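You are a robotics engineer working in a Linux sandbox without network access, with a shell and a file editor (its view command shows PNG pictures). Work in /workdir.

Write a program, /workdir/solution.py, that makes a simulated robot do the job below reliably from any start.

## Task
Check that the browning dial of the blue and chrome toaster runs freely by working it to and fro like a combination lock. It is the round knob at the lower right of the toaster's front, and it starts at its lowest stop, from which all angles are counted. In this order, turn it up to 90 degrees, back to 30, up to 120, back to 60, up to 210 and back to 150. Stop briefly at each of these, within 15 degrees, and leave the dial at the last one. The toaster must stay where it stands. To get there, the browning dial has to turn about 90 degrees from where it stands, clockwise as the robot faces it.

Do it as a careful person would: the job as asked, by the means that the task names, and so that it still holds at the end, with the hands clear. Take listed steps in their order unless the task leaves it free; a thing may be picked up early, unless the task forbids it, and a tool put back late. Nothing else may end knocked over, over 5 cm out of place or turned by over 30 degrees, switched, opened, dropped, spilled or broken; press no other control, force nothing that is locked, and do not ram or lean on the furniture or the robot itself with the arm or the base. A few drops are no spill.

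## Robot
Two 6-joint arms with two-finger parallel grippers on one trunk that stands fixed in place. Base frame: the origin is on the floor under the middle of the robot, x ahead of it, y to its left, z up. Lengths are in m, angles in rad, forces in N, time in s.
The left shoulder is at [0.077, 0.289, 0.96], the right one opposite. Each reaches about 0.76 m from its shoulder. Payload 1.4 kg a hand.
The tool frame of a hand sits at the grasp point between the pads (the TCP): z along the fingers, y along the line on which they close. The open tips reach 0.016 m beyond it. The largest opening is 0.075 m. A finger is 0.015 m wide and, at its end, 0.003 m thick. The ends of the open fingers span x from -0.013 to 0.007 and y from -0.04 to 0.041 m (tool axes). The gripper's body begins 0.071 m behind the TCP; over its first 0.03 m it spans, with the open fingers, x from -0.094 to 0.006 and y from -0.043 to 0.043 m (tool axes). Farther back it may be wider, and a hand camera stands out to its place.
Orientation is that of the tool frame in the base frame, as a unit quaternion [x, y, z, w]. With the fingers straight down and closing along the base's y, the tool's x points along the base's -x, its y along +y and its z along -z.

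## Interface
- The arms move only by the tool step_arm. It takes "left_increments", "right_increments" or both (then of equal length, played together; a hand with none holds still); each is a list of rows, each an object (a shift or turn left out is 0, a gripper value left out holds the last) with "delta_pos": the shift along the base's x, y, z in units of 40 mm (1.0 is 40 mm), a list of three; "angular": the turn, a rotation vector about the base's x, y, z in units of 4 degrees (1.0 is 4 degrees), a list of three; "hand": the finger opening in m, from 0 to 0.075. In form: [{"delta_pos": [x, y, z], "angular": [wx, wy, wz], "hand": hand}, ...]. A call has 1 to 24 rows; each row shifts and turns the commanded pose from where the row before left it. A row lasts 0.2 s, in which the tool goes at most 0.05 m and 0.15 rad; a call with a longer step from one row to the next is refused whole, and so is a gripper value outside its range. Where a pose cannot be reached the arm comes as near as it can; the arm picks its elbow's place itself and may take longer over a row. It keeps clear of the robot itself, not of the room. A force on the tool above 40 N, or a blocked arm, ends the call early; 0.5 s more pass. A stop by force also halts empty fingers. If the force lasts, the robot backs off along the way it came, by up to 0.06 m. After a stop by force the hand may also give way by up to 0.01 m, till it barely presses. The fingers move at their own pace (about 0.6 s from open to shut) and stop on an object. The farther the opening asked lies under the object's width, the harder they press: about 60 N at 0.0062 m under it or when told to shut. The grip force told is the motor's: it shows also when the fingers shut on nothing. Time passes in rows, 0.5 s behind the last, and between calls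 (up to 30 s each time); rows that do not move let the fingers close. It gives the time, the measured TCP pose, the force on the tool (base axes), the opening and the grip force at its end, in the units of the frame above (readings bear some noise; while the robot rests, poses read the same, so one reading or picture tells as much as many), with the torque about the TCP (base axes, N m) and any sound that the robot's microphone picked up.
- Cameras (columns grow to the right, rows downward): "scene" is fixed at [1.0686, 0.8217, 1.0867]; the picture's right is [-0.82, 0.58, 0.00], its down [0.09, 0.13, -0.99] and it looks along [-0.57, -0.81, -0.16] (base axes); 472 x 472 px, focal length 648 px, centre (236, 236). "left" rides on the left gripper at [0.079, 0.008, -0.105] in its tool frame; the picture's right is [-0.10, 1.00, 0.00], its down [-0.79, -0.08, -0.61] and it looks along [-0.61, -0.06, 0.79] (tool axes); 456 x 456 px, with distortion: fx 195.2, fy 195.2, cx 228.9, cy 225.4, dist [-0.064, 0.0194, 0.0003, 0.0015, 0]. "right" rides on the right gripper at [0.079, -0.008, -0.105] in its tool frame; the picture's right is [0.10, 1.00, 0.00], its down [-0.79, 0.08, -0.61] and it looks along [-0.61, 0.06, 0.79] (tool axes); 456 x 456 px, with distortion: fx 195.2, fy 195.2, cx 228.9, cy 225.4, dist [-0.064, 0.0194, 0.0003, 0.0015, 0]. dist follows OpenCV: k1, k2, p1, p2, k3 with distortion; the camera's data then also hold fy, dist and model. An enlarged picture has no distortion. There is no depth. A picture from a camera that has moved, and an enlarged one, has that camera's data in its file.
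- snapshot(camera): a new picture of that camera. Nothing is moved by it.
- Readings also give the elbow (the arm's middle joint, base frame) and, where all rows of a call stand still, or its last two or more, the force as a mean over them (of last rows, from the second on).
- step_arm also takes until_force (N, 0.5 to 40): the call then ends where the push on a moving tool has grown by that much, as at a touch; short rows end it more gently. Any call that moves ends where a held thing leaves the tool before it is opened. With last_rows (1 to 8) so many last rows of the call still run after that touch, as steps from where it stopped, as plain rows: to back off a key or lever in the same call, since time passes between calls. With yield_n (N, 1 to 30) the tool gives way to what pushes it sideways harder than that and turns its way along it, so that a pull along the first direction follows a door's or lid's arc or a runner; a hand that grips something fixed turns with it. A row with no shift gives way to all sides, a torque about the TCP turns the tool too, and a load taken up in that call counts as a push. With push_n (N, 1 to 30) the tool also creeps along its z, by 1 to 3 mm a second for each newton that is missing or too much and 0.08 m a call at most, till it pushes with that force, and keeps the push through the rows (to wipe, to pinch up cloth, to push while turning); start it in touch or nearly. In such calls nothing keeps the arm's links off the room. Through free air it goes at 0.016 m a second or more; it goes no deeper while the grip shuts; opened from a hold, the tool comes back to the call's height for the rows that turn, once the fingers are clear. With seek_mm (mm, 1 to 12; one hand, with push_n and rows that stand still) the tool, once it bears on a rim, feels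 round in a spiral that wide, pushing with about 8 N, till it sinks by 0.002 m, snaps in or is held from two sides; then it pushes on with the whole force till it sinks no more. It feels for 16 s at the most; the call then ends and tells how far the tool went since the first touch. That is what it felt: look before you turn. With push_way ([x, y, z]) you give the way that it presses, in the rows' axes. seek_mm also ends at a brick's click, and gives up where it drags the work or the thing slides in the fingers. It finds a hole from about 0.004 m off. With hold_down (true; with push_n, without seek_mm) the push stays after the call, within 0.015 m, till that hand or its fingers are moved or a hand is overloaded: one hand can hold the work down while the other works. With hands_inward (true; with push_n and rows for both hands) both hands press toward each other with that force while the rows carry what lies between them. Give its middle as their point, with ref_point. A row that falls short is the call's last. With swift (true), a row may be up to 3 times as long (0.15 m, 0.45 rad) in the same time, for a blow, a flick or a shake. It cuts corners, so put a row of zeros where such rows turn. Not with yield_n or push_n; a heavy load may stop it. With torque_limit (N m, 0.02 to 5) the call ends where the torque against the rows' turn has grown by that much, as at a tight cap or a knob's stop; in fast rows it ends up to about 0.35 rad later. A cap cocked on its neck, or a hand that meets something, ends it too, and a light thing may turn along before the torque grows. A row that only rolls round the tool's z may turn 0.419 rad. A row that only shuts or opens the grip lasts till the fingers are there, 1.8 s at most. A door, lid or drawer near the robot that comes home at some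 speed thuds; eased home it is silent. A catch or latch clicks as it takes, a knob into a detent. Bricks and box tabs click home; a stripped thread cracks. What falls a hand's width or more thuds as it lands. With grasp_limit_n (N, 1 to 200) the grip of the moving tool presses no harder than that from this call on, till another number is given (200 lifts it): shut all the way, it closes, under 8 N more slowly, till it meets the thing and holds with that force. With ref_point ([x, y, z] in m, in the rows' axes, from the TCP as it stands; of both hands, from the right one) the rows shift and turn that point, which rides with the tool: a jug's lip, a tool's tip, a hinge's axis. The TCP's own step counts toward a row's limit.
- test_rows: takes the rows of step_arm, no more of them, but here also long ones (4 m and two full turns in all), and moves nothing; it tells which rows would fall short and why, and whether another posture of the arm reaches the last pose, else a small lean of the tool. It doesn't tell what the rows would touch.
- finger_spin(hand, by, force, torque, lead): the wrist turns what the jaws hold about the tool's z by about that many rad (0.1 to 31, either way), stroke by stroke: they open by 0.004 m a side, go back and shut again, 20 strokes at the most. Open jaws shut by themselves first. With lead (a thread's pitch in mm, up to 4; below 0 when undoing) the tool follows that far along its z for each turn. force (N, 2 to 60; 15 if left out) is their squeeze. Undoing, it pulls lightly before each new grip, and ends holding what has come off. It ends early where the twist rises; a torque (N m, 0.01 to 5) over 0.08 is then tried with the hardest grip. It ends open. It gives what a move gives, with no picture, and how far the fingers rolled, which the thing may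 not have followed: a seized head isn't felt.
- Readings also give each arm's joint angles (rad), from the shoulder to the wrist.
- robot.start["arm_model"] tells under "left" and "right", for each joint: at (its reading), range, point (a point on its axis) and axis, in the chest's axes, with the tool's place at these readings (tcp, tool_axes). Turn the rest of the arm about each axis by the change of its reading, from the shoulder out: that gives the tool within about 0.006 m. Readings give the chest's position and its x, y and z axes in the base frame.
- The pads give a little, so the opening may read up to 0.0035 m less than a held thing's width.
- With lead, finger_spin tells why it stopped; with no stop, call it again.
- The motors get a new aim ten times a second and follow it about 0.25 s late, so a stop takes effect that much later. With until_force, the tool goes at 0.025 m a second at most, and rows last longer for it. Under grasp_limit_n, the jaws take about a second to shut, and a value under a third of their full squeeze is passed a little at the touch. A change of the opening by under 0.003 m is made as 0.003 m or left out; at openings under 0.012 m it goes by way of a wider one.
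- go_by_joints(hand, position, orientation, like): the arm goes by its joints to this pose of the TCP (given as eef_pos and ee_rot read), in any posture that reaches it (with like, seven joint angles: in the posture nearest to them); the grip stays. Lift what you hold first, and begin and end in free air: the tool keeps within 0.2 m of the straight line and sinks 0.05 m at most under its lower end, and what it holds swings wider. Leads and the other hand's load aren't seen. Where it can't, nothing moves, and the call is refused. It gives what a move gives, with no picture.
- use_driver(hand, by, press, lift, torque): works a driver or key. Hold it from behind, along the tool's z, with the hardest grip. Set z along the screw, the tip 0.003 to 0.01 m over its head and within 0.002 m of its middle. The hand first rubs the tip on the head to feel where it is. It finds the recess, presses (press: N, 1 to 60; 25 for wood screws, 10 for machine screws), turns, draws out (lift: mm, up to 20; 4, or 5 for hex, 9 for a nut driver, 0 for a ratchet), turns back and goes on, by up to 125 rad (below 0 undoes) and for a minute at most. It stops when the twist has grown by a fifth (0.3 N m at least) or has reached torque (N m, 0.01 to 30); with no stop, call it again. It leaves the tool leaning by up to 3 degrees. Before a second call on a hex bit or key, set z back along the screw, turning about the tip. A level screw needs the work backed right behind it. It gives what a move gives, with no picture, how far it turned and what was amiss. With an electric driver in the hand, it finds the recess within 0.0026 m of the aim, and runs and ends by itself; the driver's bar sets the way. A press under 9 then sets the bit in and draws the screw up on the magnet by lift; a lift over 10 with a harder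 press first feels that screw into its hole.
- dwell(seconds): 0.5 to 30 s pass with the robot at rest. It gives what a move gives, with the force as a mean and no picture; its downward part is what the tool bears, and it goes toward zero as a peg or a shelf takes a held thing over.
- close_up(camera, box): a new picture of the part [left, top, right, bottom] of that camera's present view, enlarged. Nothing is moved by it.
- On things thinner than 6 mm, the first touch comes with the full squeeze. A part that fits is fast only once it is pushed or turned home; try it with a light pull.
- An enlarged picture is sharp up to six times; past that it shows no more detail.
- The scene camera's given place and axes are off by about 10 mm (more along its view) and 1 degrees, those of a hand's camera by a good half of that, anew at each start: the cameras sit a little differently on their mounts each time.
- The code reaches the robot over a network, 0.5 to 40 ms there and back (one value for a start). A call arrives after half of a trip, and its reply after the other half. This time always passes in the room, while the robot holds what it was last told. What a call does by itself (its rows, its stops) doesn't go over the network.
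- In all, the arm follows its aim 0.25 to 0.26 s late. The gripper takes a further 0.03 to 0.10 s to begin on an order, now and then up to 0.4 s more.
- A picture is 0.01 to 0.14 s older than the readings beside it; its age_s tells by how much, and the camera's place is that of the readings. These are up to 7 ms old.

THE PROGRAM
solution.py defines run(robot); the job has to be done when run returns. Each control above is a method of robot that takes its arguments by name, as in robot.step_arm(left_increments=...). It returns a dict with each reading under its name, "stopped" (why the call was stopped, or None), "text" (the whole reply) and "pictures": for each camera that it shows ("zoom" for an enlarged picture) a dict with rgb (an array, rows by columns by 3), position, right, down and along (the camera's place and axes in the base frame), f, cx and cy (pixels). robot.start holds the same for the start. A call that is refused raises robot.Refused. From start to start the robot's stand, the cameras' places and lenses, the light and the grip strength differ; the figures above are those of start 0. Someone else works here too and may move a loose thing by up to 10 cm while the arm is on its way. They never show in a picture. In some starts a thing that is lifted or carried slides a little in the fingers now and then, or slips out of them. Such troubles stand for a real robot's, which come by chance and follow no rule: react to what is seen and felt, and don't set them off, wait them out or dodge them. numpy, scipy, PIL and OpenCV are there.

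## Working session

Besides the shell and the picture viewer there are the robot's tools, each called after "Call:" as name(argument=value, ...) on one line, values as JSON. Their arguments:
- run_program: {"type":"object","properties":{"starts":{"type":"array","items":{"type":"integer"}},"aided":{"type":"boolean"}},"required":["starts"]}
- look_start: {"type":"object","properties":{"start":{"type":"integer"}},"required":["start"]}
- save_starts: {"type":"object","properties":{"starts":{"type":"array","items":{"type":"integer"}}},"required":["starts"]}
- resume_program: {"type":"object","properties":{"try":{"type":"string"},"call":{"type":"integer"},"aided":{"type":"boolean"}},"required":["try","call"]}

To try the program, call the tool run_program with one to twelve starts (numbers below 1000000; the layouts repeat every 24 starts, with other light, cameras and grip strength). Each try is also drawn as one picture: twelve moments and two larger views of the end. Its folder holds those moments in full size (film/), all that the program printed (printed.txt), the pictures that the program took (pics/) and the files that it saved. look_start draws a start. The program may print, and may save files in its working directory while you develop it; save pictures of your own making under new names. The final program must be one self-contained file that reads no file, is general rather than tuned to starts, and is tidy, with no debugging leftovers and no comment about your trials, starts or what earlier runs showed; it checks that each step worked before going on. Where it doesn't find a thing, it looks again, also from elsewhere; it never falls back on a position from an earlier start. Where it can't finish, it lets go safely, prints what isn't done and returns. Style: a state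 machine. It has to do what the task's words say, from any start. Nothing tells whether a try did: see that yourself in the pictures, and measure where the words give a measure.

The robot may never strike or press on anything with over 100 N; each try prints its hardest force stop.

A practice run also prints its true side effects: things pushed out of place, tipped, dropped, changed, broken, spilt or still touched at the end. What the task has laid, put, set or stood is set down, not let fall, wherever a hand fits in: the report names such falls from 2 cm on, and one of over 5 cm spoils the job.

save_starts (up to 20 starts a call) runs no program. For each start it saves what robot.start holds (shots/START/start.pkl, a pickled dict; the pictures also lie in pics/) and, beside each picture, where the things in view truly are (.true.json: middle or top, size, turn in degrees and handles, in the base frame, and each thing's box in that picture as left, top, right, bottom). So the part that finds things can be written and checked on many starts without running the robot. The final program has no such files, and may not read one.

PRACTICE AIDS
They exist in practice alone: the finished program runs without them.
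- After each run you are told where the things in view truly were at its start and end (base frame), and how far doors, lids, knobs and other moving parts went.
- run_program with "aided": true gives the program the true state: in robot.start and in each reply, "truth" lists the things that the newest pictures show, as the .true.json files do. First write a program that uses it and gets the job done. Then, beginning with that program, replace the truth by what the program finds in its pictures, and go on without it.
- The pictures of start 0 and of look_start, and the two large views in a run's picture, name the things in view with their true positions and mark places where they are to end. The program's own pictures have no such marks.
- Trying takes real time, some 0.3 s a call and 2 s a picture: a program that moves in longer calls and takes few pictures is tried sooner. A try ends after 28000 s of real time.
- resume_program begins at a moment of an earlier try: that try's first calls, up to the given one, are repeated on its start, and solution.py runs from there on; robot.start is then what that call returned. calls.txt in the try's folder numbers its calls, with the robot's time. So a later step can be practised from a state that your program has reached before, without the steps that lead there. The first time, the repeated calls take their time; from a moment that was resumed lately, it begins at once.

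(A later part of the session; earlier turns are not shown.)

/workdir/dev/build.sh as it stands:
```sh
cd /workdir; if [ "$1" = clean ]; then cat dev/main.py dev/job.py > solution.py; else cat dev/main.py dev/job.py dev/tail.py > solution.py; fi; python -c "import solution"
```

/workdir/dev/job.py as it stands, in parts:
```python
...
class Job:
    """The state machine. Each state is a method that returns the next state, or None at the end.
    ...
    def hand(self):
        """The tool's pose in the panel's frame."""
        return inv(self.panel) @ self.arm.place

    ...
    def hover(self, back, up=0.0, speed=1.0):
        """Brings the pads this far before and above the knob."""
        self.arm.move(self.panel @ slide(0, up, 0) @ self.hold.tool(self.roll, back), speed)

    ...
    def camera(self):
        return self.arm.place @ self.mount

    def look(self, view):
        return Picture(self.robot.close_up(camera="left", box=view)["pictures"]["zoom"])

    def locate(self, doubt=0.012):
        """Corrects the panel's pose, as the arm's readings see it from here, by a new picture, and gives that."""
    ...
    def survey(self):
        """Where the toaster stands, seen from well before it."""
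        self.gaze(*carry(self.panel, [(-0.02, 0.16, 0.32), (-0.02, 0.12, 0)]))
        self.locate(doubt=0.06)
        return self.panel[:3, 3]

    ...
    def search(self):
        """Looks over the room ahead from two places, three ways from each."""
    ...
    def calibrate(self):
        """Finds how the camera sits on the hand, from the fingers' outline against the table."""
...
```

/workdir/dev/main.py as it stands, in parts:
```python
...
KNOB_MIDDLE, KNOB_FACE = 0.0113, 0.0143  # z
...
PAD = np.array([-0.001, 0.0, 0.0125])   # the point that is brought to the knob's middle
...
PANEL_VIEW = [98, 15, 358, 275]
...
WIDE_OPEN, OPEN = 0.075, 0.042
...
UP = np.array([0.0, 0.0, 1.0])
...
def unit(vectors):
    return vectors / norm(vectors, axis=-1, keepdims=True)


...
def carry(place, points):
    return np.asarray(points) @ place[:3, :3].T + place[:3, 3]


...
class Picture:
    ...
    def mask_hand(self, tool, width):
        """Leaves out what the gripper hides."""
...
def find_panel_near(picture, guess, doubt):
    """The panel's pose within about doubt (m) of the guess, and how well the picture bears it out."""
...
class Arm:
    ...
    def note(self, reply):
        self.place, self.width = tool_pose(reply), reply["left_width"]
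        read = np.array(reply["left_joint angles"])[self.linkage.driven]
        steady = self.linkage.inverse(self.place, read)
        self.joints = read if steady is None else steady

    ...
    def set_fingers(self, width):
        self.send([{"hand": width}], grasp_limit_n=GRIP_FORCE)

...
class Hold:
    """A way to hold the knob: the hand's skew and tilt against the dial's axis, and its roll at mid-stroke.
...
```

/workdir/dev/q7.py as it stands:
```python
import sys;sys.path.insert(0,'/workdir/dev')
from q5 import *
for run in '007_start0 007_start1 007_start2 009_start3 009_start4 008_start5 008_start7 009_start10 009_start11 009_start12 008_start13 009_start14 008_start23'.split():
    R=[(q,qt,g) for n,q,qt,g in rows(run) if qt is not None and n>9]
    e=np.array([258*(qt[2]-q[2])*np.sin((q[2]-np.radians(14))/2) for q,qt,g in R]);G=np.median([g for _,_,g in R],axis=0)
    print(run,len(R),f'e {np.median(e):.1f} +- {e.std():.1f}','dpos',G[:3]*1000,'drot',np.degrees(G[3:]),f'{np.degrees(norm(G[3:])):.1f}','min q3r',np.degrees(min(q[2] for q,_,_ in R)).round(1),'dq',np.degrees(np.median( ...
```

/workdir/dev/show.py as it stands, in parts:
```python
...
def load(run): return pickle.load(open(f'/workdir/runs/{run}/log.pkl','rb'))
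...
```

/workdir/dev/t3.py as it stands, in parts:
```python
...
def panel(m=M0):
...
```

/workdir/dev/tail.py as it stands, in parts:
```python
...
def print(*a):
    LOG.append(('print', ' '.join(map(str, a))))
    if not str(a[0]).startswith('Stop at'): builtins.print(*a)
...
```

Call:
run_program(starts=[101,102,103,104,105,106,107,108,109,110,111,112], aided=false)

```text
start 101: the program ran to its end; ended at 342 s after 207 calls; force stops 0; side effects: none; picture: runs/015_start101/film.png
truly, at the start (base frame, m): browning dial middle [0.725, -0.009, 0.809], turned to 0.0 degrees (shut 0.0, open 250.0)
truly, at the end (base frame, m): browning dial middle [0.725, -0.009, 0.809], turned to 152.0 degrees (shut 0.0, open 250.0); frozen button middle [0.757, 0.058, 0.837], slid to -0.0 (shut 0.0, open 0.002); reheat button middle [0.757, 0.058, 0.813], slid to -0.0 (shut 0.0, open 0.002); cancel button middle [0.757, 0.058, 0.789], slid to -0.0 (shut 0.0, open 0.002); toaster lever middle [0.848, -0.013, 0.865], slid to -0.0 (shut 0.0, open 0.06); toaster middle [0.87, -0.021, 0.841], turned -110.0 degrees; peanut butter dollop middle [0.664, 0.404, 0.769]; topped cracker middle [0.665, 0.405, 0.762], turned -123.0 degrees; peanut butter dollop middle [0.611, 0.441, 0.768]; topped cracker middle [0.61, 0.441, 0.762], turned -147.0 degrees; pepper shaker cap middle [0.979, 0.227, 0.864], turned -135.0 degrees
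truly, parts that move: browning dial turns from 0 (shut) to 250 (open) degrees: 0 at the start, 0 to 210.7 on the way, 152 at the end; toaster lever slides from 0 (shut) to 60 (open) mm: -0 at the start, -0 to -0 on the way, -0 at the end; frozen button slides from 0 (shut) to 2 (open) mm: -0 at the start, -0 to -0 on the way, -0 at the end; reheat button slides from 0 (shut) to 2 (open) mm: -0 at the start, -0 to -0 on the way, -0 at the end; cancel button slides from 0 (shut) to 2 (open) mm: -0 at the start, -0 to -0 on the way, -0 at the end; grind button slides from 0 (shut) to 2 (open) mm: -0 at the start, -0 to -0 on the way, -0 at the end
Stop at 90 degrees: the dial reads 89.
Stop at 30 degrees: the dial reads 31.
Stop at 120 degrees: the dial reads 120.
Stop at 60 degrees: the dial reads 63.
Stop at 210 degrees: the dial reads 211.
Stop at 150 degrees: the dial reads 149.
Done: the dial stands at 149 degrees, and the toaster has stayed.

start 102: the program ran to its end; ended at 335 s after 221 calls; force stops 0; side effects: none; picture: runs/015_start102/film.png
truly, at the start (base frame, m): browning dial middle [0.69, -0.044, 0.809], turned to 0.0 degrees (shut 0.0, open 250.0); peanut butter dollop middle [0.576, 0.406, 0.768]; topped cracker middle [0.575, 0.406, 0.762], turned -147.0 degrees; peanut butter dollop middle [0.629, 0.369, 0.769]; topped cracker middle [0.63, 0.369, 0.762], turned -123.0 degrees; frozen button middle [0.722, 0.023, 0.837], slid to -0.0 (shut 0.0, open 0.002); reheat button middle [0.722, 0.023, 0.813], slid to -0.0 (shut 0.0, open 0.002); cancel button middle [0.722, 0.023, 0.789], slid to -0.0 (shut 0.0, open 0.002)
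truly, at the end (base frame, m): browning dial middle [0.69, -0.044, 0.809], turned to 152.1 degrees (shut 0.0, open 250.0); frozen button middle [0.722, 0.023, 0.837], slid to -0.0 (shut 0.0, open 0.002); reheat button middle [0.722, 0.023, 0.813], slid to -0.0 (shut 0.0, open 0.002); cancel button middle [0.722, 0.023, 0.789], slid to -0.0 (shut 0.0, open 0.002); toaster lever middle [0.812, -0.048, 0.865], slid to -0.0 (shut 0.0, open 0.06); toaster middle [0.834, -0.056, 0.841], turned -110.0 degrees; peanut butter dollop middle [0.629, 0.369, 0.769]; topped cracker middle [0.63, 0.369, 0.762], turned -123.0 degrees; peanut butter dollop middle [0.576, 0.406, 0.768]; topped cracker middle [0.575, 0.406, 0.762], turned -147.0 degrees
truly, parts that move: browning dial turns from 0 (shut) to 250 (open) degrees: 0 at the start, 0 to 211.2 on the way, 152.1 at the end; frozen button slides from 0 (shut) to 2 (open) mm: -0 at the start, -0 to -0 on the way, -0 at the end; reheat button slides from 0 (shut) to 2 (open) mm: -0 at the start, -0 to -0 on the way, -0 at the end; cancel button slides from 0 (shut) to 2 (open) mm: -0 at the start, -0 to -0 on the way, -0 at the end; toaster lever slides from 0 (shut) to 60 (open) mm: -0 at the start, -0 to -0 on the way, -0 at the end; grind button slides from 0 (shut) to 2 (open) mm: -0 at the start, -0 to -0 on the way, -0 at the end
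Stop at 90 degrees: the dial reads 92.
Stop at 30 degrees: the dial reads 33.
Stop at 120 degrees: the dial reads 119.
Stop at 60 degrees: the dial reads 61.
Stop at 210 degrees: the dial reads 210.
Stop at 150 degrees: the dial reads 152.
Done: the dial stands at 152 degrees, and the toaster has stayed.

start 103: the program ran to its end; ended at 451 s after 253 calls; force stops 0; side effects: none; picture: runs/015_start103/film.png
truly, at the start (base frame, m): browning dial middle [0.76, 0.026, 0.809], turned to 0.0 degrees (shut 0.0, open 250.0)
truly, at the end (base frame, m): browning dial middle [0.762, 0.023, 0.809], turned to 151.9 degrees (shut 0.0, open 250.0); frozen button middle [0.794, 0.09, 0.837], slid to -0.0 (shut 0.0, open 0.002); reheat button middle [0.794, 0.09, 0.813], slid to -0.0 (shut 0.0, open 0.002); cancel button middle [0.794, 0.09, 0.789], slid to -0.0 (shut 0.0, open 0.002); toaster lever middle [0.885, 0.02, 0.865], slid to -0.0 (shut 0.0, open 0.06); toaster middle [0.907, 0.012, 0.841], turned -109.0 degrees; peanut butter dollop middle [0.7, 0.439, 0.769]; topped cracker middle [0.7, 0.44, 0.762], turned -123.0 degrees; peanut butter dollop middle [0.646, 0.477, 0.768]; topped cracker middle [0.645, 0.477, 0.762], turned -147.0 degrees; pepper shaker cap middle [1.014, 0.262, 0.864], turned -135.0 degrees
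truly, parts that move: browning dial turns from 0 (shut) to 250 (open) degrees: 0 at the start, 0 to 210.4 on the way, 151.9 at the end; frozen button slides from 0 (shut) to 2 (open) mm: -0 at the start, -0 to -0 on the way, -0 at the end; reheat button slides from 0 (shut) to 2 (open) mm: -0 at the start, -0 to -0 on the way, -0 at the end; cancel button slides from 0 (shut) to 2 (open) mm: -0 at the start, -0 to -0 on the way, -0 at the end; toaster lever slides from 0 (shut) to 60 (open) mm: -0 at the start, -0 to -0 on the way, -0 at the end
Stop at 90 degrees: the dial reads 88.
Stop at 30 degrees: the dial reads 31.
Stop at 120 degrees: the dial reads 116.
Stop at 60 degrees: the dial reads 61.
Stop at 210 degrees: the dial reads 208.
Stop at 150 degrees: the dial reads 149.
Done: the dial stands at 149 degrees, and the toaster has stayed.

start 104: the program ran to its end; ended at 323 s after 212 calls; force stops 0; side effects: none; picture: runs/015_start104/film.png
truly, at the start (base frame, m): browning dial middle [0.725, -0.009, 0.809], turned to 0.0 degrees (shut 0.0, open 250.0)
truly, at the end (base frame, m): browning dial middle [0.725, -0.009, 0.809], turned to 151.3 degrees (shut 0.0, open 250.0); frozen button middle [0.757, 0.058, 0.837], slid to -0.0 (shut 0.0, open 0.002); reheat button middle [0.757, 0.058, 0.813], slid to -0.0 (shut 0.0, open 0.002); cancel button middle [0.757, 0.058, 0.789], slid to -0.0 (shut 0.0, open 0.002); toaster lever middle [0.848, -0.013, 0.865], slid to -0.0 (shut 0.0, open 0.06); toaster middle [0.87, -0.021, 0.841], turned -110.0 degrees; peanut butter dollop middle [0.664, 0.404, 0.769]; topped cracker middle [0.665, 0.405, 0.762], turned -123.0 degrees; peanut butter dollop middle [0.611, 0.442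, 0.768]; topped cracker middle [0.61, 0.441, 0.762], turned -147.0 degrees
truly, parts that move: browning dial turns from 0 (shut) to 250 (open) degrees: 0 at the start, 0 to 209.8 on the way, 151.3 at the end; frozen button slides from 0 (shut) to 2 (open) mm: -0 at the start, -0 to -0 on the way, -0 at the end; reheat button slides from 0 (shut) to 2 (open) mm: -0 at the start, -0 to -0 on the way, -0 at the end; cancel button slides from 0 (shut) to 2 (open) mm: -0 at the start, -0 to -0 on the way, -0 at the end; toaster lever slides from 0 (shut) to 60 (open) mm: -0 at the start, -0 to -0 on the way, -0 at the end
Stop at 90 degrees: the dial reads 90.
Stop at 30 degrees: the dial reads 29.
Stop at 120 degrees: the dial reads 119.
Stop at 60 degrees: the dial reads 60.
Stop at 210 degrees: the dial reads 208.
Stop at 150 degrees: the dial reads 150.
Done: the dial stands at 150 degrees, and the toaster has stayed.

start 105: the program ran to its end; ended at 328 s after 203 calls; force stops 0; side effects: none; picture: runs/015_start105/film.png
truly, at the start (base frame, m): browning dial middle [0.69, -0.044, 0.809], turned to 0.0 degrees (shut 0.0, open 250.0); frozen button middle [0.722, 0.023, 0.837], slid to -0.0 (shut 0.0, open 0.002); reheat button middle [0.722, 0.023, 0.813], slid to -0.0 (shut 0.0, open 0.002); cancel button middle [0.722, 0.023, 0.789], slid to -0.0 (shut 0.0, open 0.002); peanut butter dollop middle [0.576, 0.406, 0.768]; topped cracker middle [0.575, 0.406, 0.762], turned -147.0 degrees; peanut butter dollop middle [0.629, 0.369, 0.769]
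truly, at the end (base frame, m): browning dial middle [0.69, -0.044, 0.809], turned to 153.5 degrees (shut 0.0, open 250.0); frozen button middle [0.722, 0.023, 0.837], slid to -0.0 (shut 0.0, open 0.002); reheat button middle [0.722, 0.023, 0.813], slid to -0.0 (shut 0.0, open 0.002); cancel button middle [0.722, 0.023, 0.789], slid to -0.0 (shut 0.0, open 0.002); toaster lever middle [0.812, -0.048, 0.865], slid to -0.0 (shut 0.0, open 0.06); toaster middle [0.834, -0.057, 0.841], turned -110.0 degrees; peanut butter dollop middle [0.629, 0.369, 0.769]; topped cracker middle [0.63, 0.369, 0.762], turned -123.0 degrees; peanut butter dollop middle [0.576, 0.406, 0.768]; topped cracker middle [0.575, 0.406, 0.762], turned -147.0 degrees; pepper shaker cap middle [0.944, 0.192, 0.864], turned -135.0 degrees
truly, parts that move: browning dial turns from 0 (shut) to 250 (open) degrees: 0 at the start, 0 to 212.4 on the way, 153.5 at the end; frozen button slides from 0 (shut) to 2 (open) mm: -0 at the start, -0 to -0 on the way, -0 at the end; reheat button slides from 0 (shut) to 2 (open) mm: -0 at the start, -0 to -0 on the way, -0 at the end; cancel button slides from 0 (shut) to 2 (open) mm: -0 at the start, -0 to -0 on the way, -0 at the end; toaster lever slides from 0 (shut) to 60 (open) mm: -0 at the start, -0 to -0 on the way, -0 at the end; grind button slides from 0 (shut) to 2 (open) mm: -0 at the start, -0 to -0 on the way, -0 at the end
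Stop at 90 degrees: the dial reads 90.
Stop at 30 degrees: the dial reads 31.
Stop at 120 degrees: the dial reads 119.
Stop at 60 degrees: the dial reads 65.
Stop at 210 degrees: the dial reads 213.
Stop at 150 degrees: the dial reads 152.
Done: the dial stands at 152 degrees, and the toaster has stayed.

start 106: the program ran to its end; ended at 353 s after 201 calls; force stops 0; side effects: none; picture: runs/015_start106/film.png
truly, at the start (base frame, m): browning dial middle [0.76, 0.026, 0.809], turned to 0.0 degrees (shut 0.0, open 250.0)
truly, at the end (base frame, m): browning dial middle [0.763, 0.025, 0.809], turned to 150.1 degrees (shut 0.0, open 250.0); frozen button middle [0.795, 0.092, 0.837], slid to -0.0 (shut 0.0, open 0.002); reheat button middle [0.795, 0.092, 0.813], slid to -0.0 (shut 0.0, open 0.002); cancel button middle [0.795, 0.092, 0.789], slid to -0.0 (shut 0.0, open 0.002); toaster lever middle [0.886, 0.021, 0.865], slid to -0.0 (shut 0.0, open 0.06); toaster middle [0.908, 0.013, 0.841], turned -110.0 degrees; peanut butter dollop middle [0.7, 0.439, 0.769]; topped cracker middle [0.7, 0.44, 0.762], turned -123.0 degrees; peanut butter dollop middle [0.646, 0.477, 0.768]; topped cracker middle [0.645, 0.477, 0.762], turned -147.0 degrees
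truly, parts that move: browning dial turns from 0 (shut) to 250 (open) degrees: 0 at the start, 0 to 210.2 on the way, 150.1 at the end; frozen button slides from 0 (shut) to 2 (open) mm: -0 at the start, -0 to -0 on the way, -0 at the end; reheat button slides from 0 (shut) to 2 (open) mm: -0 at the start, -0 to -0 on the way, -0 at the end; cancel button slides from 0 (shut) to 2 (open) mm: -0 at the start, -0 to -0 on the way, -0 at the end; toaster lever slides from 0 (shut) to 60 (open) mm: -0 at the start, -0 to -0 on the way, -0 at the end
Stop at 90 degrees: the dial reads 86.
Stop at 30 degrees: the dial reads 32.
Stop at 120 degrees: the dial reads 116.
Stop at 60 degrees: the dial reads 61.
Stop at 210 degrees: the dial reads 209.
Stop at 150 degrees: the dial reads 147.
Done: the dial stands at 147 degrees, and the toaster has stayed.

start 107: the program ran to its end; ended at 312 s after 203 calls; force stops 0; side effects: none; picture: runs/015_start107/film.png
truly, at the start (base frame, m): browning dial middle [0.725, -0.009, 0.809], turned to 0.0 degrees (shut 0.0, open 250.0)
truly, at the end (base frame, m): browning dial middle [0.725, -0.009, 0.809], turned to 152.1 degrees (shut 0.0, open 250.0); frozen button middle [0.757, 0.058, 0.837], slid to -0.0 (shut 0.0, open 0.002); reheat button middle [0.757, 0.058, 0.813], slid to -0.0 (shut 0.0, open 0.002); cancel button middle [0.757, 0.058, 0.789], slid to -0.0 (shut 0.0, open 0.002); toaster lever middle [0.848, -0.013, 0.865], slid to -0.0 (shut 0.0, open 0.06); toaster middle [0.87, -0.021, 0.841], turned -110.0 degrees; peanut butter dollop middle [0.664, 0.404, 0.769]; topped cracker middle [0.665, 0.405, 0.762], turned -123.0 degrees; peanut butter dollop middle [0.611, 0.442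, 0.768]; topped cracker middle [0.61, 0.441, 0.762], turned -147.0 degrees
truly, parts that move: browning dial turns from 0 (shut) to 250 (open) degrees: 0 at the start, 0 to 212.1 on the way, 152.1 at the end; frozen button slides from 0 (shut) to 2 (open) mm: -0 at the start, -0 to -0 on the way, -0 at the end; reheat button slides from 0 (shut) to 2 (open) mm: -0 at the start, -0 to -0 on the way, -0 at the end; cancel button slides from 0 (shut) to 2 (open) mm: -0 at the start, -0 to -0 on the way, -0 at the end; toaster lever slides from 0 (shut) to 60 (open) mm: -0 at the start, -0 to -0 on the way, -0 at the end; grind button slides from 0 (shut) to 2 (open) mm: -0 at the start, -0 to -0 on the way, -0 at the end
Stop at 90 degrees: the dial reads 91.
Stop at 30 degrees: the dial reads 30.
Stop at 120 degrees: the dial reads 117.
Stop at 60 degrees: the dial reads 62.
Stop at 210 degrees: the dial reads 210.
Stop at 150 degrees: the dial reads 152.
Done: the dial stands at 152 degrees, and the toaster has stayed.

start 108: the program ran to its end; ended at 303 s after 197 calls; force stops 0; side effects: none; picture: runs/015_start108/film.png
truly, at the start (base frame, m): browning dial middle [0.69, -0.044, 0.809], turned to 0.0 degrees (shut 0.0, open 250.0); peanut butter dollop middle [0.576, 0.406, 0.768]; topped cracker middle [0.575, 0.406, 0.762], turned -147.0 degrees
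truly, at the end (base frame, m): browning dial middle [0.69, -0.044, 0.809], turned to 153.0 degrees (shut 0.0, open 250.0); frozen button middle [0.722, 0.023, 0.837], slid to -0.0 (shut 0.0, open 0.002); reheat button middle [0.722, 0.023, 0.813], slid to -0.0 (shut 0.0, open 0.002); cancel button middle [0.722, 0.023, 0.789], slid to -0.0 (shut 0.0, open 0.002); toaster lever middle [0.812, -0.048, 0.865], slid to -0.0 (shut 0.0, open 0.06); toaster middle [0.834, -0.057, 0.841], turned -110.0 degrees; peanut butter dollop middle [0.629, 0.369, 0.769]; topped cracker middle [0.63, 0.369, 0.762], turned -123.0 degrees; peanut butter dollop middle [0.576, 0.406, 0.768]; topped cracker middle [0.575, 0.406, 0.762], turned -147.0 degrees
truly, parts that move: browning dial turns from 0 (shut) to 250 (open) degrees: 0 at the start, 0 to 209.6 on the way, 153 at the end; toaster lever slides from 0 (shut) to 60 (open) mm: -0 at the start, -0 to -0 on the way, -0 at the end; frozen button slides from 0 (shut) to 2 (open) mm: -0 at the start, -0 to -0 on the way, -0 at the end; reheat button slides from 0 (shut) to 2 (open) mm: -0 at the start, -0 to -0 on the way, -0 at the end; cancel button slides from 0 (shut) to 2 (open) mm: -0 at the start, -0 to -0 on the way, -0 at the end; grind button slides from 0 (shut) to 2 (open) mm: -0 at the start, -0 to -0 on the way, -0 at the end
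Stop at 90 degrees: the dial reads 89.
Stop at 30 degrees: the dial reads 32.
Stop at 120 degrees: the dial reads 118.
Stop at 60 degrees: the dial reads 63.
Stop at 210 degrees: the dial reads 209.
Stop at 150 degrees: the dial reads 151.
Done: the dial stands at 151 degrees, and the toaster has stayed.

start 109: the program ran to its end; ended at 327 s after 201 calls; force stops 0; side effects: none; picture: runs/015_start109/film.png
truly, at the start (base frame, m): browning dial middle [0.76, 0.026, 0.809], turned to 0.0 degrees (shut 0.0, open 250.0)
truly, at the end (base frame, m): browning dial middle [0.76, 0.027, 0.809], turned to 150.0 degrees (shut 0.0, open 250.0); frozen button middle [0.792, 0.094, 0.837], slid to -0.0 (shut 0.0, open 0.002); reheat button middle [0.792, 0.094, 0.813], slid to -0.0 (shut 0.0, open 0.002); cancel button middle [0.792, 0.094, 0.789], slid to -0.0 (shut 0.0, open 0.002); toaster lever middle [0.883, 0.022, 0.865], slid to -0.0 (shut 0.0, open 0.06); toaster middle [0.905, 0.014, 0.841], turned -110.0 degrees; peanut butter dollop middle [0.7, 0.439, 0.769]; topped cracker middle [0.7, 0.44, 0.762], turned -123.0 degrees; peanut butter dollop middle [0.646, 0.477, 0.768]; topped cracker middle [0.645, 0.477, 0.762], turned -147.0 degrees
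truly, parts that move: browning dial turns from 0 (shut) to 250 (open) degrees: 0 at the start, 0 to 211.7 on the way, 150 at the end; frozen button slides from 0 (shut) to 2 (open) mm: -0 at the start, -0 to -0 on the way, -0 at the end; reheat button slides from 0 (shut) to 2 (open) mm: -0 at the start, -0 to -0 on the way, -0 at the end; cancel button slides from 0 (shut) to 2 (open) mm: -0 at the start, -0 to -0 on the way, -0 at the end; toaster lever slides from 0 (shut) to 60 (open) mm: -0 at the start, -0 to -0 on the way, -0 at the end
Stop at 90 degrees: the dial reads 87.
Stop at 30 degrees: the dial reads 30.
Stop at 120 degrees: the dial reads 116.
Stop at 60 degrees: the dial reads 63.
Stop at 210 degrees: the dial reads 210.
Stop at 150 degrees: the dial reads 148.
Done: the dial stands at 148 degrees, and the toaster has stayed.

start 110: the program ran to its end; ended at 328 s after 199 calls; force stops 0; side effects: none; picture: runs/015_start110/film.png
truly, at the start (base frame, m): browning dial middle [0.725, -0.009, 0.809], turned to 0.0 degrees (shut 0.0, open 250.0); peanut butter dollop middle [0.611, 0.441, 0.768]; topped cracker middle [0.61, 0.441, 0.762], turned -147.0 degrees; reheat button middle [0.757, 0.058, 0.813], slid to -0.0 (shut 0.0, open 0.002); peanut butter dollop middle [0.664, 0.404, 0.769]; topped cracker middle [0.665, 0.405, 0.762], turned -123.0 degrees; cancel button middle [0.757, 0.058, 0.789], slid to -0.0 (shut 0.0, open 0.002)
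truly, at the end (base frame, m): browning dial middle [0.725, -0.009, 0.809], turned to 151.9 degrees (shut 0.0, open 250.0); frozen button middle [0.757, 0.058, 0.837], slid to -0.0 (shut 0.0, open 0.002); reheat button middle [0.757, 0.058, 0.813], slid to -0.0 (shut 0.0, open 0.002); cancel button middle [0.757, 0.058, 0.789], slid to -0.0 (shut 0.0, open 0.002); toaster lever middle [0.848, -0.013, 0.865], slid to -0.0 (shut 0.0, open 0.06); toaster middle [0.87, -0.021, 0.841], turned -110.0 degrees; peanut butter dollop middle [0.664, 0.404, 0.769]; topped cracker middle [0.665, 0.405, 0.762], turned -123.0 degrees; peanut butter dollop middle [0.611, 0.441, 0.768]; topped cracker middle [0.61, 0.441, 0.762], turned -147.0 degrees
truly, parts that move: browning dial turns from 0 (shut) to 250 (open) degrees: 0 at the start, 0 to 209.5 on the way, 151.9 at the end; reheat button slides from 0 (shut) to 2 (open) mm: -0 at the start, -0 to -0 on the way, -0 at the end; cancel button slides from 0 (shut) to 2 (open) mm: -0 at the start, -0 to -0 on the way, -0 at the end; toaster lever slides from 0 (shut) to 60 (open) mm: -0 at the start, -0 to -0 on the way, -0 at the end; frozen button slides from 0 (shut) to 2 (open) mm: -0 at the start, -0 to -0 on the way, -0 at the end; grind button slides from 0 (shut) to 2 (open) mm: -0 at the start, -0 to -0 on the way, -0 at the end
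Stop at 90 degrees: the dial reads 88.
Stop at 30 degrees: the dial reads 31.
Stop at 120 degrees: the dial reads 119.
Stop at 60 degrees: the dial reads 64.
Stop at 210 degrees: the dial reads 208.
Stop at 150 degrees: the dial reads 150.
Done: the dial stands at 150 degrees, and the toaster has stayed.

start 111: the program ran to its end; ended at 504 s after 204 calls; force stops 0; side effects: none; picture: runs/015_start111/film.png
truly, at the start (base frame, m): browning dial middle [0.76, 0.026, 0.809], turned to 0.0 degrees (shut 0.0, open 250.0)
truly, at the end (base frame, m): browning dial middle [0.76, 0.026, 0.809], turned to 0.0 degrees (shut 0.0, open 250.0); frozen button middle [0.792, 0.093, 0.837], slid to -0.0 (shut 0.0, open 0.002); reheat button middle [0.792, 0.093, 0.813], slid to -0.0 (shut 0.0, open 0.002); cancel button middle [0.792, 0.093, 0.789], slid to -0.0 (shut 0.0, open 0.002); toaster lever middle [0.883, 0.022, 0.865], slid to -0.0 (shut 0.0, open 0.06); toaster middle [0.905, 0.014, 0.841], turned -110.0 degrees; peanut butter dollop middle [0.7, 0.439, 0.769]; topped cracker middle [0.7, 0.44, 0.762], turned -123.0 degrees; pepper shaker cap middle [1.014, 0.262, 0.864], turned -135.0 degrees; peanut butter dollop middle [0.646, 0.477, 0.768]; topped cracker middle [0.645, 0.477, 0.762], turned -147.0 degrees; vinegar cruet cap middle [1.059, 0.221, 0.864], turned -135.0 degrees; pine cone middle [1.052, 0.262, 0.943], turned -115.0 degrees
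truly, parts that move: browning dial turns from 0 (shut) to 250 (open) degrees: 0 at the start, 0 to 0 on the way, 0 at the end; frozen button slides from 0 (shut) to 2 (open) mm: -0 at the start, -0 to -0 on the way, -0 at the end; reheat button slides from 0 (shut) to 2 (open) mm: -0 at the start, -0 to -0 on the way, -0 at the end; cancel button slides from 0 (shut) to 2 (open) mm: -0 at the start, -0 to -0 on the way, -0 at the end; toaster lever slides from 0 (shut) to 60 (open) mm: -0 at the start, -0 to -0 on the way, -0 at the end
Trouble in engage: the fingers do not line up with the knob
Trouble in engage: the fingers do not line up with the knob
Trouble in engage: the fingers do not line up with the knob
Trouble in engage: the fingers do not line up with the knob
Trouble in engage: the fingers do not line up with the knob
Trouble in engage: the fingers do not line up with the knob
Not done: the stops at [90, 30, 120, 60, 210, 150] degrees. The dial stands at about 2 degrees.

start 112: the program ran to its end; ended at 319 s after 206 calls; force stops 0; side effects: none; picture: runs/015_start112/film.png
truly, at the start (base frame, m): browning dial middle [0.725, -0.009, 0.809], turned to 0.0 degrees (shut 0.0, open 250.0); peanut butter dollop middle [0.611, 0.442, 0.768]; topped cracker middle [0.61, 0.441, 0.762], turned -147.0 degrees; peanut butter dollop middle [0.664, 0.404, 0.769]; topped cracker middle [0.665, 0.405, 0.762], turned -123.0 degrees; frozen button middle [0.757, 0.058, 0.837], slid to -0.0 (shut 0.0, open 0.002); reheat button middle [0.757, 0.058, 0.813], slid to -0.0 (shut 0.0, open 0.002); cancel button middle [0.757, 0.058, 0.789], slid to -0.0 (shut 0.0, open 0.002)
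truly, at the end (base frame, m): browning dial middle [0.725, -0.008, 0.809], turned to 150.8 degrees (shut 0.0, open 250.0); frozen button middle [0.757, 0.059, 0.837], slid to -0.0 (shut 0.0, open 0.002); reheat button middle [0.757, 0.059, 0.813], slid to -0.0 (shut 0.0, open 0.002); cancel button middle [0.757, 0.059, 0.789], slid to -0.0 (shut 0.0, open 0.002); toaster lever middle [0.848, -0.013, 0.865], slid to -0.0 (shut 0.0, open 0.06); toaster middle [0.87, -0.021, 0.841], turned -110.0 degrees; peanut butter dollop middle [0.664, 0.404, 0.769]; topped cracker middle [0.665, 0.405, 0.762], turned -123.0 degrees; peanut butter dollop middle [0.611, 0.442, 0.768]; topped cracker middle [0.61, 0.441, 0.762], turned -147.0 degrees
truly, parts that move: browning dial turns from 0 (shut) to 250 (open) degrees: 0 at the start, 0 to 211.9 on the way, 150.8 at the end; frozen button slides from 0 (shut) to 2 (open) mm: -0 at the start, -0 to -0 on the way, -0 at the end; reheat button slides from 0 (shut) to 2 (open) mm: -0 at the start, -0 to -0 on the way, -0 at the end; cancel button slides from 0 (shut) to 2 (open) mm: -0 at the start, -0 to -0 on the way, -0 at the end; toaster lever slides from 0 (shut) to 60 (open) mm: -0 at the start, -0 to -0 on the way, -0 at the end; grind button slides from 0 (shut) to 2 (open) mm: -0 at the start, -0 to -0 on the way, -0 at the end
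Stop at 90 degrees: the dial reads 90.
Stop at 30 degrees: the dial reads 31.
Stop at 120 degrees: the dial reads 119.
Stop at 60 degrees: the dial reads 63.
Stop at 210 degrees: the dial reads 212.
Stop at 150 degrees: the dial reads 152.
Done: the dial stands at 152 degrees, and the toaster has stayed.
```

```bash
cd /workdir; cp solution.py dev/solution_v5_clean.py; sh dev/build.sh
```

```text
(no output)
```

Call:
run_program(starts=[111,103,106], aided=true)

```text
start 111: the program ran to its end; ended at 507 s after 202 calls; force stops 0; side effects: none; picture: runs/016_start111/film.png
truly, at the start (base frame, m): browning dial middle [0.76, 0.026, 0.809], turned to 0.0 degrees (shut 0.0, open 250.0)
truly, at the end (base frame, m): browning dial middle [0.76, 0.026, 0.809], turned to 0.0 degrees (shut 0.0, open 250.0); frozen button middle [0.792, 0.093, 0.837], slid to -0.0 (shut 0.0, open 0.002); reheat button middle [0.792, 0.093, 0.813], slid to -0.0 (shut 0.0, open 0.002); cancel button middle [0.792, 0.093, 0.789], slid to -0.0 (shut 0.0, open 0.002); toaster lever middle [0.883, 0.022, 0.865], slid to -0.0 (shut 0.0, open 0.06); toaster middle [0.905, 0.014, 0.841], turned -110.0 degrees; peanut butter dollop middle [0.7, 0.439, 0.769]; topped cracker middle [0.7, 0.44, 0.762], turned -123.0 degrees; pepper shaker cap middle [1.014, 0.262, 0.864], turned -135.0 degrees; peanut butter dollop middle [0.646, 0.477, 0.768]; topped cracker middle [0.645, 0.477, 0.762], turned -147.0 degrees; vinegar cruet cap middle [1.059, 0.221, 0.864], turned -135.0 degrees; pine cone middle [1.052, 0.262, 0.943], turned -115.0 degrees
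truly, parts that move: browning dial turns from 0 (shut) to 250 (open) degrees: 0 at the start, 0 to 0 on the way, 0 at the end; frozen button slides from 0 (shut) to 2 (open) mm: -0 at the start, -0 to -0 on the way, -0 at the end; reheat button slides from 0 (shut) to 2 (open) mm: -0 at the start, -0 to -0 on the way, -0 at the end; cancel button slides from 0 (shut) to 2 (open) mm: -0 at the start, -0 to -0 on the way, -0 at the end; toaster lever slides from 0 (shut) to 60 (open) mm: -0 at the start, -0 to -0 on the way, -0 at the end
hold 12 -10 77 0.0
Trouble in engage: the fingers do not line up with the knob
hold 12 -10 77 0.0
Trouble in engage: the fingers do not line up with the knob
hold 12 -10 77 0.0
Trouble in engage: the fingers do not line up with the knob
hold 12 -10 77 0.0
Trouble in engage: the fingers do not line up with the knob
hold 12 -10 77 0.0
Trouble in engage: the fingers do not line up with the knob
hold 12 -10 77 0.0
Trouble in engage: the fingers do not line up with the knob
Not done: the stops at [90, 30, 120, 60, 210, 150] degrees. The dial stands at about 3 degrees.

start 103: the program ran to its end; ended at 478 s after 251 calls; force stops 0; side effects: none; picture: runs/016_start103/film.png
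truly, at the start (base frame, m): browning dial middle [0.76, 0.026, 0.809], turned to 0.0 degrees (shut 0.0, open 250.0)
truly, at the end (base frame, m): browning dial middle [0.765, 0.019, 0.809], turned to 152.2 degrees (shut 0.0, open 250.0); frozen button middle [0.795, 0.087, 0.837], slid to -0.0 (shut 0.0, open 0.002); reheat button middle [0.795, 0.087, 0.813], slid to -0.0 (shut 0.0, open 0.002); cancel button middle [0.795, 0.087, 0.789], slid to -0.0 (shut 0.0, open 0.002); toaster lever middle [0.888, 0.018, 0.865], slid to -0.0 (shut 0.0, open 0.06); toaster middle [0.91, 0.011, 0.841], turned -108.0 degrees; peanut butter dollop middle [0.7, 0.439, 0.769]; topped cracker middle [0.7, 0.44, 0.762], turned -123.0 degrees; peanut butter dollop middle [0.646, 0.477, 0.768]; topped cracker middle [0.645, 0.477, 0.762], turned -147.0 degrees; pepper shaker cap middle [1.014, 0.262, 0.864], turned -135.0 degrees
truly, parts that move: browning dial turns from 0 (shut) to 250 (open) degrees: 0 at the start, 0 to 212 on the way, 152.2 at the end; frozen button slides from 0 (shut) to 2 (open) mm: -0 at the start, -0 to -0 on the way, -0 at the end; reheat button slides from 0 (shut) to 2 (open) mm: -0 at the start, -0 to -0 on the way, -0 at the end; cancel button slides from 0 (shut) to 2 (open) mm: -0 at the start, -0 to -0 on the way, -0 at the end; toaster lever slides from 0 (shut) to 60 (open) mm: -0 at the start, -0 to -0 on the way, -0 at the end
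hold 14 -15 81 0.0411
Done: the dial stands at 150 degrees, and the toaster has stayed.

start 106: the program ran to its end; ended at 355 s after 204 calls; force stops 0; side effects: none; picture: runs/016_start106/film.png
truly, at the start (base frame, m): browning dial middle [0.76, 0.026, 0.809], turned to 0.0 degrees (shut 0.0, open 250.0)
truly, at the end (base frame, m): browning dial middle [0.761, 0.026, 0.809], turned to 151.1 degrees (shut 0.0, open 250.0); frozen button middle [0.793, 0.093, 0.837], slid to -0.0 (shut 0.0, open 0.002); reheat button middle [0.793, 0.093, 0.813], slid to -0.0 (shut 0.0, open 0.002); cancel button middle [0.793, 0.093, 0.789], slid to -0.0 (shut 0.0, open 0.002); toaster lever middle [0.884, 0.022, 0.865], slid to -0.0 (shut 0.0, open 0.06); toaster middle [0.906, 0.014, 0.841], turned -110.0 degrees; peanut butter dollop middle [0.7, 0.439, 0.769]; topped cracker middle [0.7, 0.44, 0.762], turned -123.0 degrees; peanut butter dollop middle [0.646, 0.477, 0.768]; topped cracker middle [0.645, 0.477, 0.762], turned -147.0 degrees
truly, parts that move: browning dial turns from 0 (shut) to 250 (open) degrees: 0 at the start, 0 to 209.8 on the way, 151.1 at the end; frozen button slides from 0 (shut) to 2 (open) mm: -0 at the start, -0 to -0 on the way, -0 at the end; reheat button slides from 0 (shut) to 2 (open) mm: -0 at the start, -0 to -0 on the way, -0 at the end; cancel button slides from 0 (shut) to 2 (open) mm: -0 at the start, -0 to -0 on the way, -0 at the end; toaster lever slides from 0 (shut) to 60 (open) mm: -0 at the start, -0 to -0 on the way, -0 at the end
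hold 12 -5 77 0.0506
Done: the dial stands at 148 degrees, and the toaster has stayed.
```

```bash
cd /workdir; sed -i "s/^for run in '.*'.split():/for run in sys.argv[1:]:/" dev/q7.py; python dev/q7.py 016_start111 016_start103 016_start106 014_start4 014_start7 014_start16; python dev/show.py 016_start111 8 34 | cut -c1-150; python dev/show.py 016_start103 | grep "true" | awk '{print $1,$2,$(NF-3),$(NF-2),$(NF-1),$NF}' | awk '{k=$4" "$5; if(k!=p)print; p=k}'; python - <<'E'
import pickle,numpy as np
L,s=pickle.load(open('/workdir/runs/016_start111/log.pkl','rb'))
m=s['arm_model']['left']
for k in m: print(k,np.round(m[k],4).tolist())
print(s['chest position'],s['chest axes'])
E
```

```text
016_start111 70 e 23.1 +- 2.3 dpos [ 38.3  -2.2 -30.0] drot [1.3 6.4 1.1] 6.6 min q3r 30.2 dq [ -0.9  15.2 -32.6  23.7   0.2   1.0]
016_start103 71 e 15.7 +- 1.7 dpos [ 14.1 -10.6 -12.8] drot [-1.0  3.4  2.6] 4.4 min q3r 30.8 dq [  1.1   5.5 -11.8   8.5   3.1   2.9]
016_start106 59 e 8.3 +- 0.5 dpos [ 5.9 -5.9  2.1] drot [ 3.1 -0.9  1.6] 3.6 min q3r 42.1 dq [ 1.0  1.9 -5.0  3.7  3.2 -2.6]
014_start4 75 e 19.2 +- 1.3 dpos [ 20.2  -6.9 -17.2] drot [4.1 2.1 1.0] 4.7 min q3r 30.7 dq [  0.3   8.1 -17.2  13.2   1.8  -2.8]
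014_start7 72 e 13.9 +- 0.6 dpos [ 11.5  -5.8 -12.6] drot [-0.7  3.3  1.7] 3.8 min q3r 39.8 dq [ 0.5  4.3 -9.4  7.4  1.8  2.3]
014_start16 67 e -4.9 +- 0.4 dpos [-6.4 -4.4 16.2] drot [-1.1 -3.1  0.6] 3.3 min q3r 50.5 dq [ 0.9 -1.6  2.5 -4.3  1.8 -0.5]
8 approach hand 0.042 F[2.5 0.0 0.6] w42.0 0.1
9     approach miss [-2.1  0.4 -4.1] sag [ 0.0 -0.0 -0.2 -0.0  0.1 -0.1] [-1  1  1 -1 -1 -1] F[-1.1 -1.1  3.3] w42.0
10 approach sup [0.93] pad [  2.2  63.1 136.5] roll 73.0 [-0.8 11.4] panel [785.5  31.6 763.8] true 0.0 [760.0  26.0 809.0]
11     approach miss [ 0.1  1.5 -0.2] sag [ 0.1  0.0 -0.3 -0.1  0.1 -0.1] [-1  1 -1  1 -1 -1] F[-1.9  0.2  1.2] w42.0
12 approach sup [0.84] pad [-1.3 10.7 57.8] roll 77.0 [-9.5 11.7] panel [793.0  28.6 771.5] true 0.0 [760.0  26.0 809.0]
12 >>> hold 12 -10 77 0.0 []
13     read miss [-0.3  0.4 -0.3] sag [ 0.1  0.0 -0.4  0.1  0.1  0.0] [-1  1 -1  1 -1  1] F[-6.1  1.2  3.0] w42.0
14 read sup [0.82] pad [-0.7 -2.9 34.3] roll 77.0 [-9.7 11.7] panel [796.7  26.7 773.7] true 0.0 [760.0  26.0 809.0]
        dial 0.68 2.4
15     engage miss [-1.5 -0.7 -2.1] sag [ 0.0  0.0 -0.5  0.2  0.1  0.0] [-1  1 -1 -1 -1  1] F[-4.6  1.4  2.3] w42.0
16     engage miss [-0.6 -0.5 -0.5] sag [ 0.0  0.0 -0.6  0.2  0.1  0.0] [-1  1 -1  1 -1  1] F[-3.8  0.4  1.8] w42.0
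17 engage sup [0.79] pad [ 0.2 -1.8 21.4] roll 62.4 [-10.3  11.9] panel [802.3  24.3 774.1] true 0.0 [760.0  26.0 809.0]
18     engage miss [-1.5  0.7 -3.3] sag [ 0.0 -0.2 -0.3 -0.0  0.1  0.0] [-1  1 -1  1 -1  1] F[ 7.0 -2.5 -1.1] w42.0
19 engage sup [0.81] pad [-0.2 -4.8 21.6] roll 62.4 [-10.1  12.2] panel [807.2  22.5 773.0] true 0.0 [760.0  26.0 809.0]
20     engage miss [-0.6 -1.0  2.3] sag [-0.0 -0.0 -0.5  0.2  0.1 -0.0] [ 1 -1  1 -1  1  1] F[ 9.9 -4.4 -6.4] w42.0
21     engage miss [-5.7  3.8 -1.3] sag [ 0.0 -0.2 -0.3  0.1  0.0 -0.0] [-1  1 -1  1  1 -1] F[ 6.4 -3.4 -1.8] w42.0
22 engage sup [0.8] pad [-1.6 -2.4 21.1] roll 62.4 [-9.8 12.0] panel [807.0  22.8 773.5] true 0.0 [760.0  26.0 809.0]
22     engage miss [-5.7  2.0  0.7] sag [ 0.0 -0.2 -0.3  0.1  0.0 -0.0] [-1  1 -1  1  1 -1] F[ 6.4 -3.4 -1.8] w42.0
23 engage sup [0.81] pad [-1.7 -2.5 21.1] roll 62.4 [-9.9 11.9] panel [807.0  22.7 773.6] true 0.0 [760.0  26.0 809.0]
24     engage miss [0.1 0.3 2.8] sag [ 0.0 -0.0 -0.5  0.2  0.0  0.0] [ 1 -1  1 -1  1 -1] F[10.0 -4.1 -6.5] w42.0
25     engage miss [-5.9  1.7  0.9] sag [ 0.0 -0.1 -0.4  0.3 -0.0  0.0] [ 1  1 -1  1  1 -1] F[12.2 -4.0 -4.9] w42.0
26 engage sup [0.8] pad [-2.6 -1.2 20.7] roll 62.4 [-9.8 11.7] panel [805.8  20.0 775.1] true 0.0 [760.0  26.0 809.0]
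26     engage miss [-5.4  1.9  0.6] sag [ 0.0 -0.1 -0.4  0.3 -0.0  0.0] [ 1  1 -1  1  1 -1] F[12.2 -4.0 -4.9] w42.0
27 engage sup [0.81] pad [-2.6 -4.5 22.1] roll 62.4 [-9.6 12.0] panel [807.5  19.4 778.5] true 0.0 [760.0  26.0 809.0]
28     engage miss [-0.8  0.5 -1.0] sag [ 0.0 -0.1 -0.6  0.4  0.0 -0.0] [ 1 -1  1 -1 -1  1] F[ 9.5 -4.2 -5.1] w42.0
29     engage miss [-7.5  2.4 -2.5] sag [ 0.0 -0.0 -0.7  0.3  0.0 -0.0] [ 1  1 -1  1  1 -1] F[ 3.2 -0.2  0.1] w42.0
30 engage sup [0.8] pad [ 0.5  1.5 20.3] roll 62.4 [-10.1  12.1] panel [804.9  20.6 773.7] true 0.0 [760.0  26.0 809.0]
31     engage miss [-4.6  1.3  0.1] sag [ 0.0 -0.1 -0.6  0.3  0.0 -0.0] [ 1  1 -1  1  1 -1] F[ 1.5 -0.9  0.2] w42.0
32 engage sup [0.79] pad [ 0.5  1.4 20.3] roll 62.4 [-10.1  12.1] panel [805.4  20.2 773.3] true 0.0 [760.0  26.0 809.0]
32 >>> Trouble in engage: the fingers do not line up with the knob []
33     recover miss [ 0.8 -0.3  3.0] sag [ 0.0 -0.0 -0.6  0.3  0.1 -0.0] [ 1 -1  1 -1  1 -1] F[13.2 -3.7 -7.0] w42.0
34     recover miss [ 1.5 -0.3  3.4] sag [ 0.0  0.0 -0.5  0.1  0.1  0.0] [ 1 -1  1 -1  1 -1] F[ 5.5 -2.4 -2.9] w42.0
(61.0, 93.0)
7 approach 0.0 [760.0 26.0 809.0]
24 read 28.1 [761.0 26.0 809.0]
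34 read 54.1 [761.0 25.0 809.0]
54 read 87.6 [761.0 24.0 809.0]
86 read 56.2 [762.0 24.0 809.0]
96 read 88.3 [762.0 23.0 809.0]
116 read 122.7 [763.0 22.0 809.0]
168 read 117.0 [763.0 21.0 809.0]
179 read 144.9 [764.0 20.0 809.0]
201 read 189.6 [764.0 19.0 809.0]
212 read 212.0 [765.0 19.0 809.0]
at [0.4836, 0.1709, 0.0, 1.5774, 1.4004, 1.5787, 0.4793]
range [[-2.5831, 3.0194], [-1.5359, 2.0595], [0.0, 0.0], [0.0349, 3.0543], [-1.5359, 1.5359], [0.0349, 3.1067], [-2.0595, 2.0595]]
point [[0.06, 0.3, -0.0409], [0.0777, 0.2907, 0.0], [0.0777, 0.2907, 0.0], [0.1174, 0.2698, 0.2602], [0.3403, 0.1527, 0.276], [0.3748, 0.1346, 0.2017], [0.3397, 0.1534, 0.1667]]
axis [[0.0, 0.0, -1.0], [0.4651, 0.8853, 0.0], [0.0, 0.0, 0.0], [0.4651, 0.8853, 0.0], [0.4651, 0.8853, 0.0], [0.8853, -0.4651, -0.0071], [0.0027, -0.0102, 0.9999]]Traceback (most recent call last):
  File "<stdin>", line 4, in <module>
    return _wrapfunc(a, 'round', decimals=decimals, out=out)
    return _wrapit(obj, method, *args, **kwds)
    result = getattr(arr, method)(*args, **kwds)
numpy._core._exceptions._UFuncOutputCastingError: Cannot cast ufunc 'multiply' output from dtype('float64') to dtype('bool') with casting rule 'same_kind'
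```

```bash
cd /workdir; cat > dev/exp2.py <<'E'


def run(robot):
    job = Job(robot); arm = job.arm
    job.search(); job.calibrate(); job.survey(); arm.set_fingers(OPEN)
    job.hold = Hold(10, 12, 80); job.roll = 80
    for up, back in ((0.06, 0.13), (0.03, 0.09), (0.02, 0.07)):
        job.hover(back, up); job.locate(doubt=0.04)
    np.set_printoptions(precision=1, suppress=True, linewidth=200)
    import pickle; LOG = []
    way = unit(arm.place[:3, 3] - arm.linkage.points[1])
    q = None
    for i in range(30):
        d = 0.004 if q is None or q[2] > 36 else 0.002 if q[2] > 24 else 0.001
        r = robot.step_arm(left_increments=[{"delta_pos": (way * d / 4 / 0.04).tolist()}] * 4)
        r = robot.dwell(seconds=4)
        arm.note(r); q = np.degrees(np.array(r["left_joint angles"])[arm.linkage.driven])
        pic = job.look(PANEL_VIEW); pic.mask_hand(inv(job.mount), arm.width)
        sup, place = max((find_panel_near(pic, inv(job.camera()) @ job.panel, dd) for dd in (0.02, 0.06)), key=lambda f: f[0])
        if sup > 0.6: job.panel = job.camera() @ place
        print(i, q[1:4], f'{sup:.2f}', 'pad', (carry(job.hand(), PAD) - KNOB_MIDDLE * UP) * 1000, 'panel', job.panel[:3, 3] * 1000, np.array(r['left_ft_force']))
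        LOG.append((q, job.hand(), arm.place, sup))
    pickle.dump((LOG, {k: v for k, v in robot.start.items() if k != 'pictures'}), open('exp.pkl', 'wb'))
E
cat dev/main.py dev/job.py dev/exp2.py > solution.py; echo 'raise SystemExit' > /dev/null; python -c "import solution"
```

```text
(no output)
```

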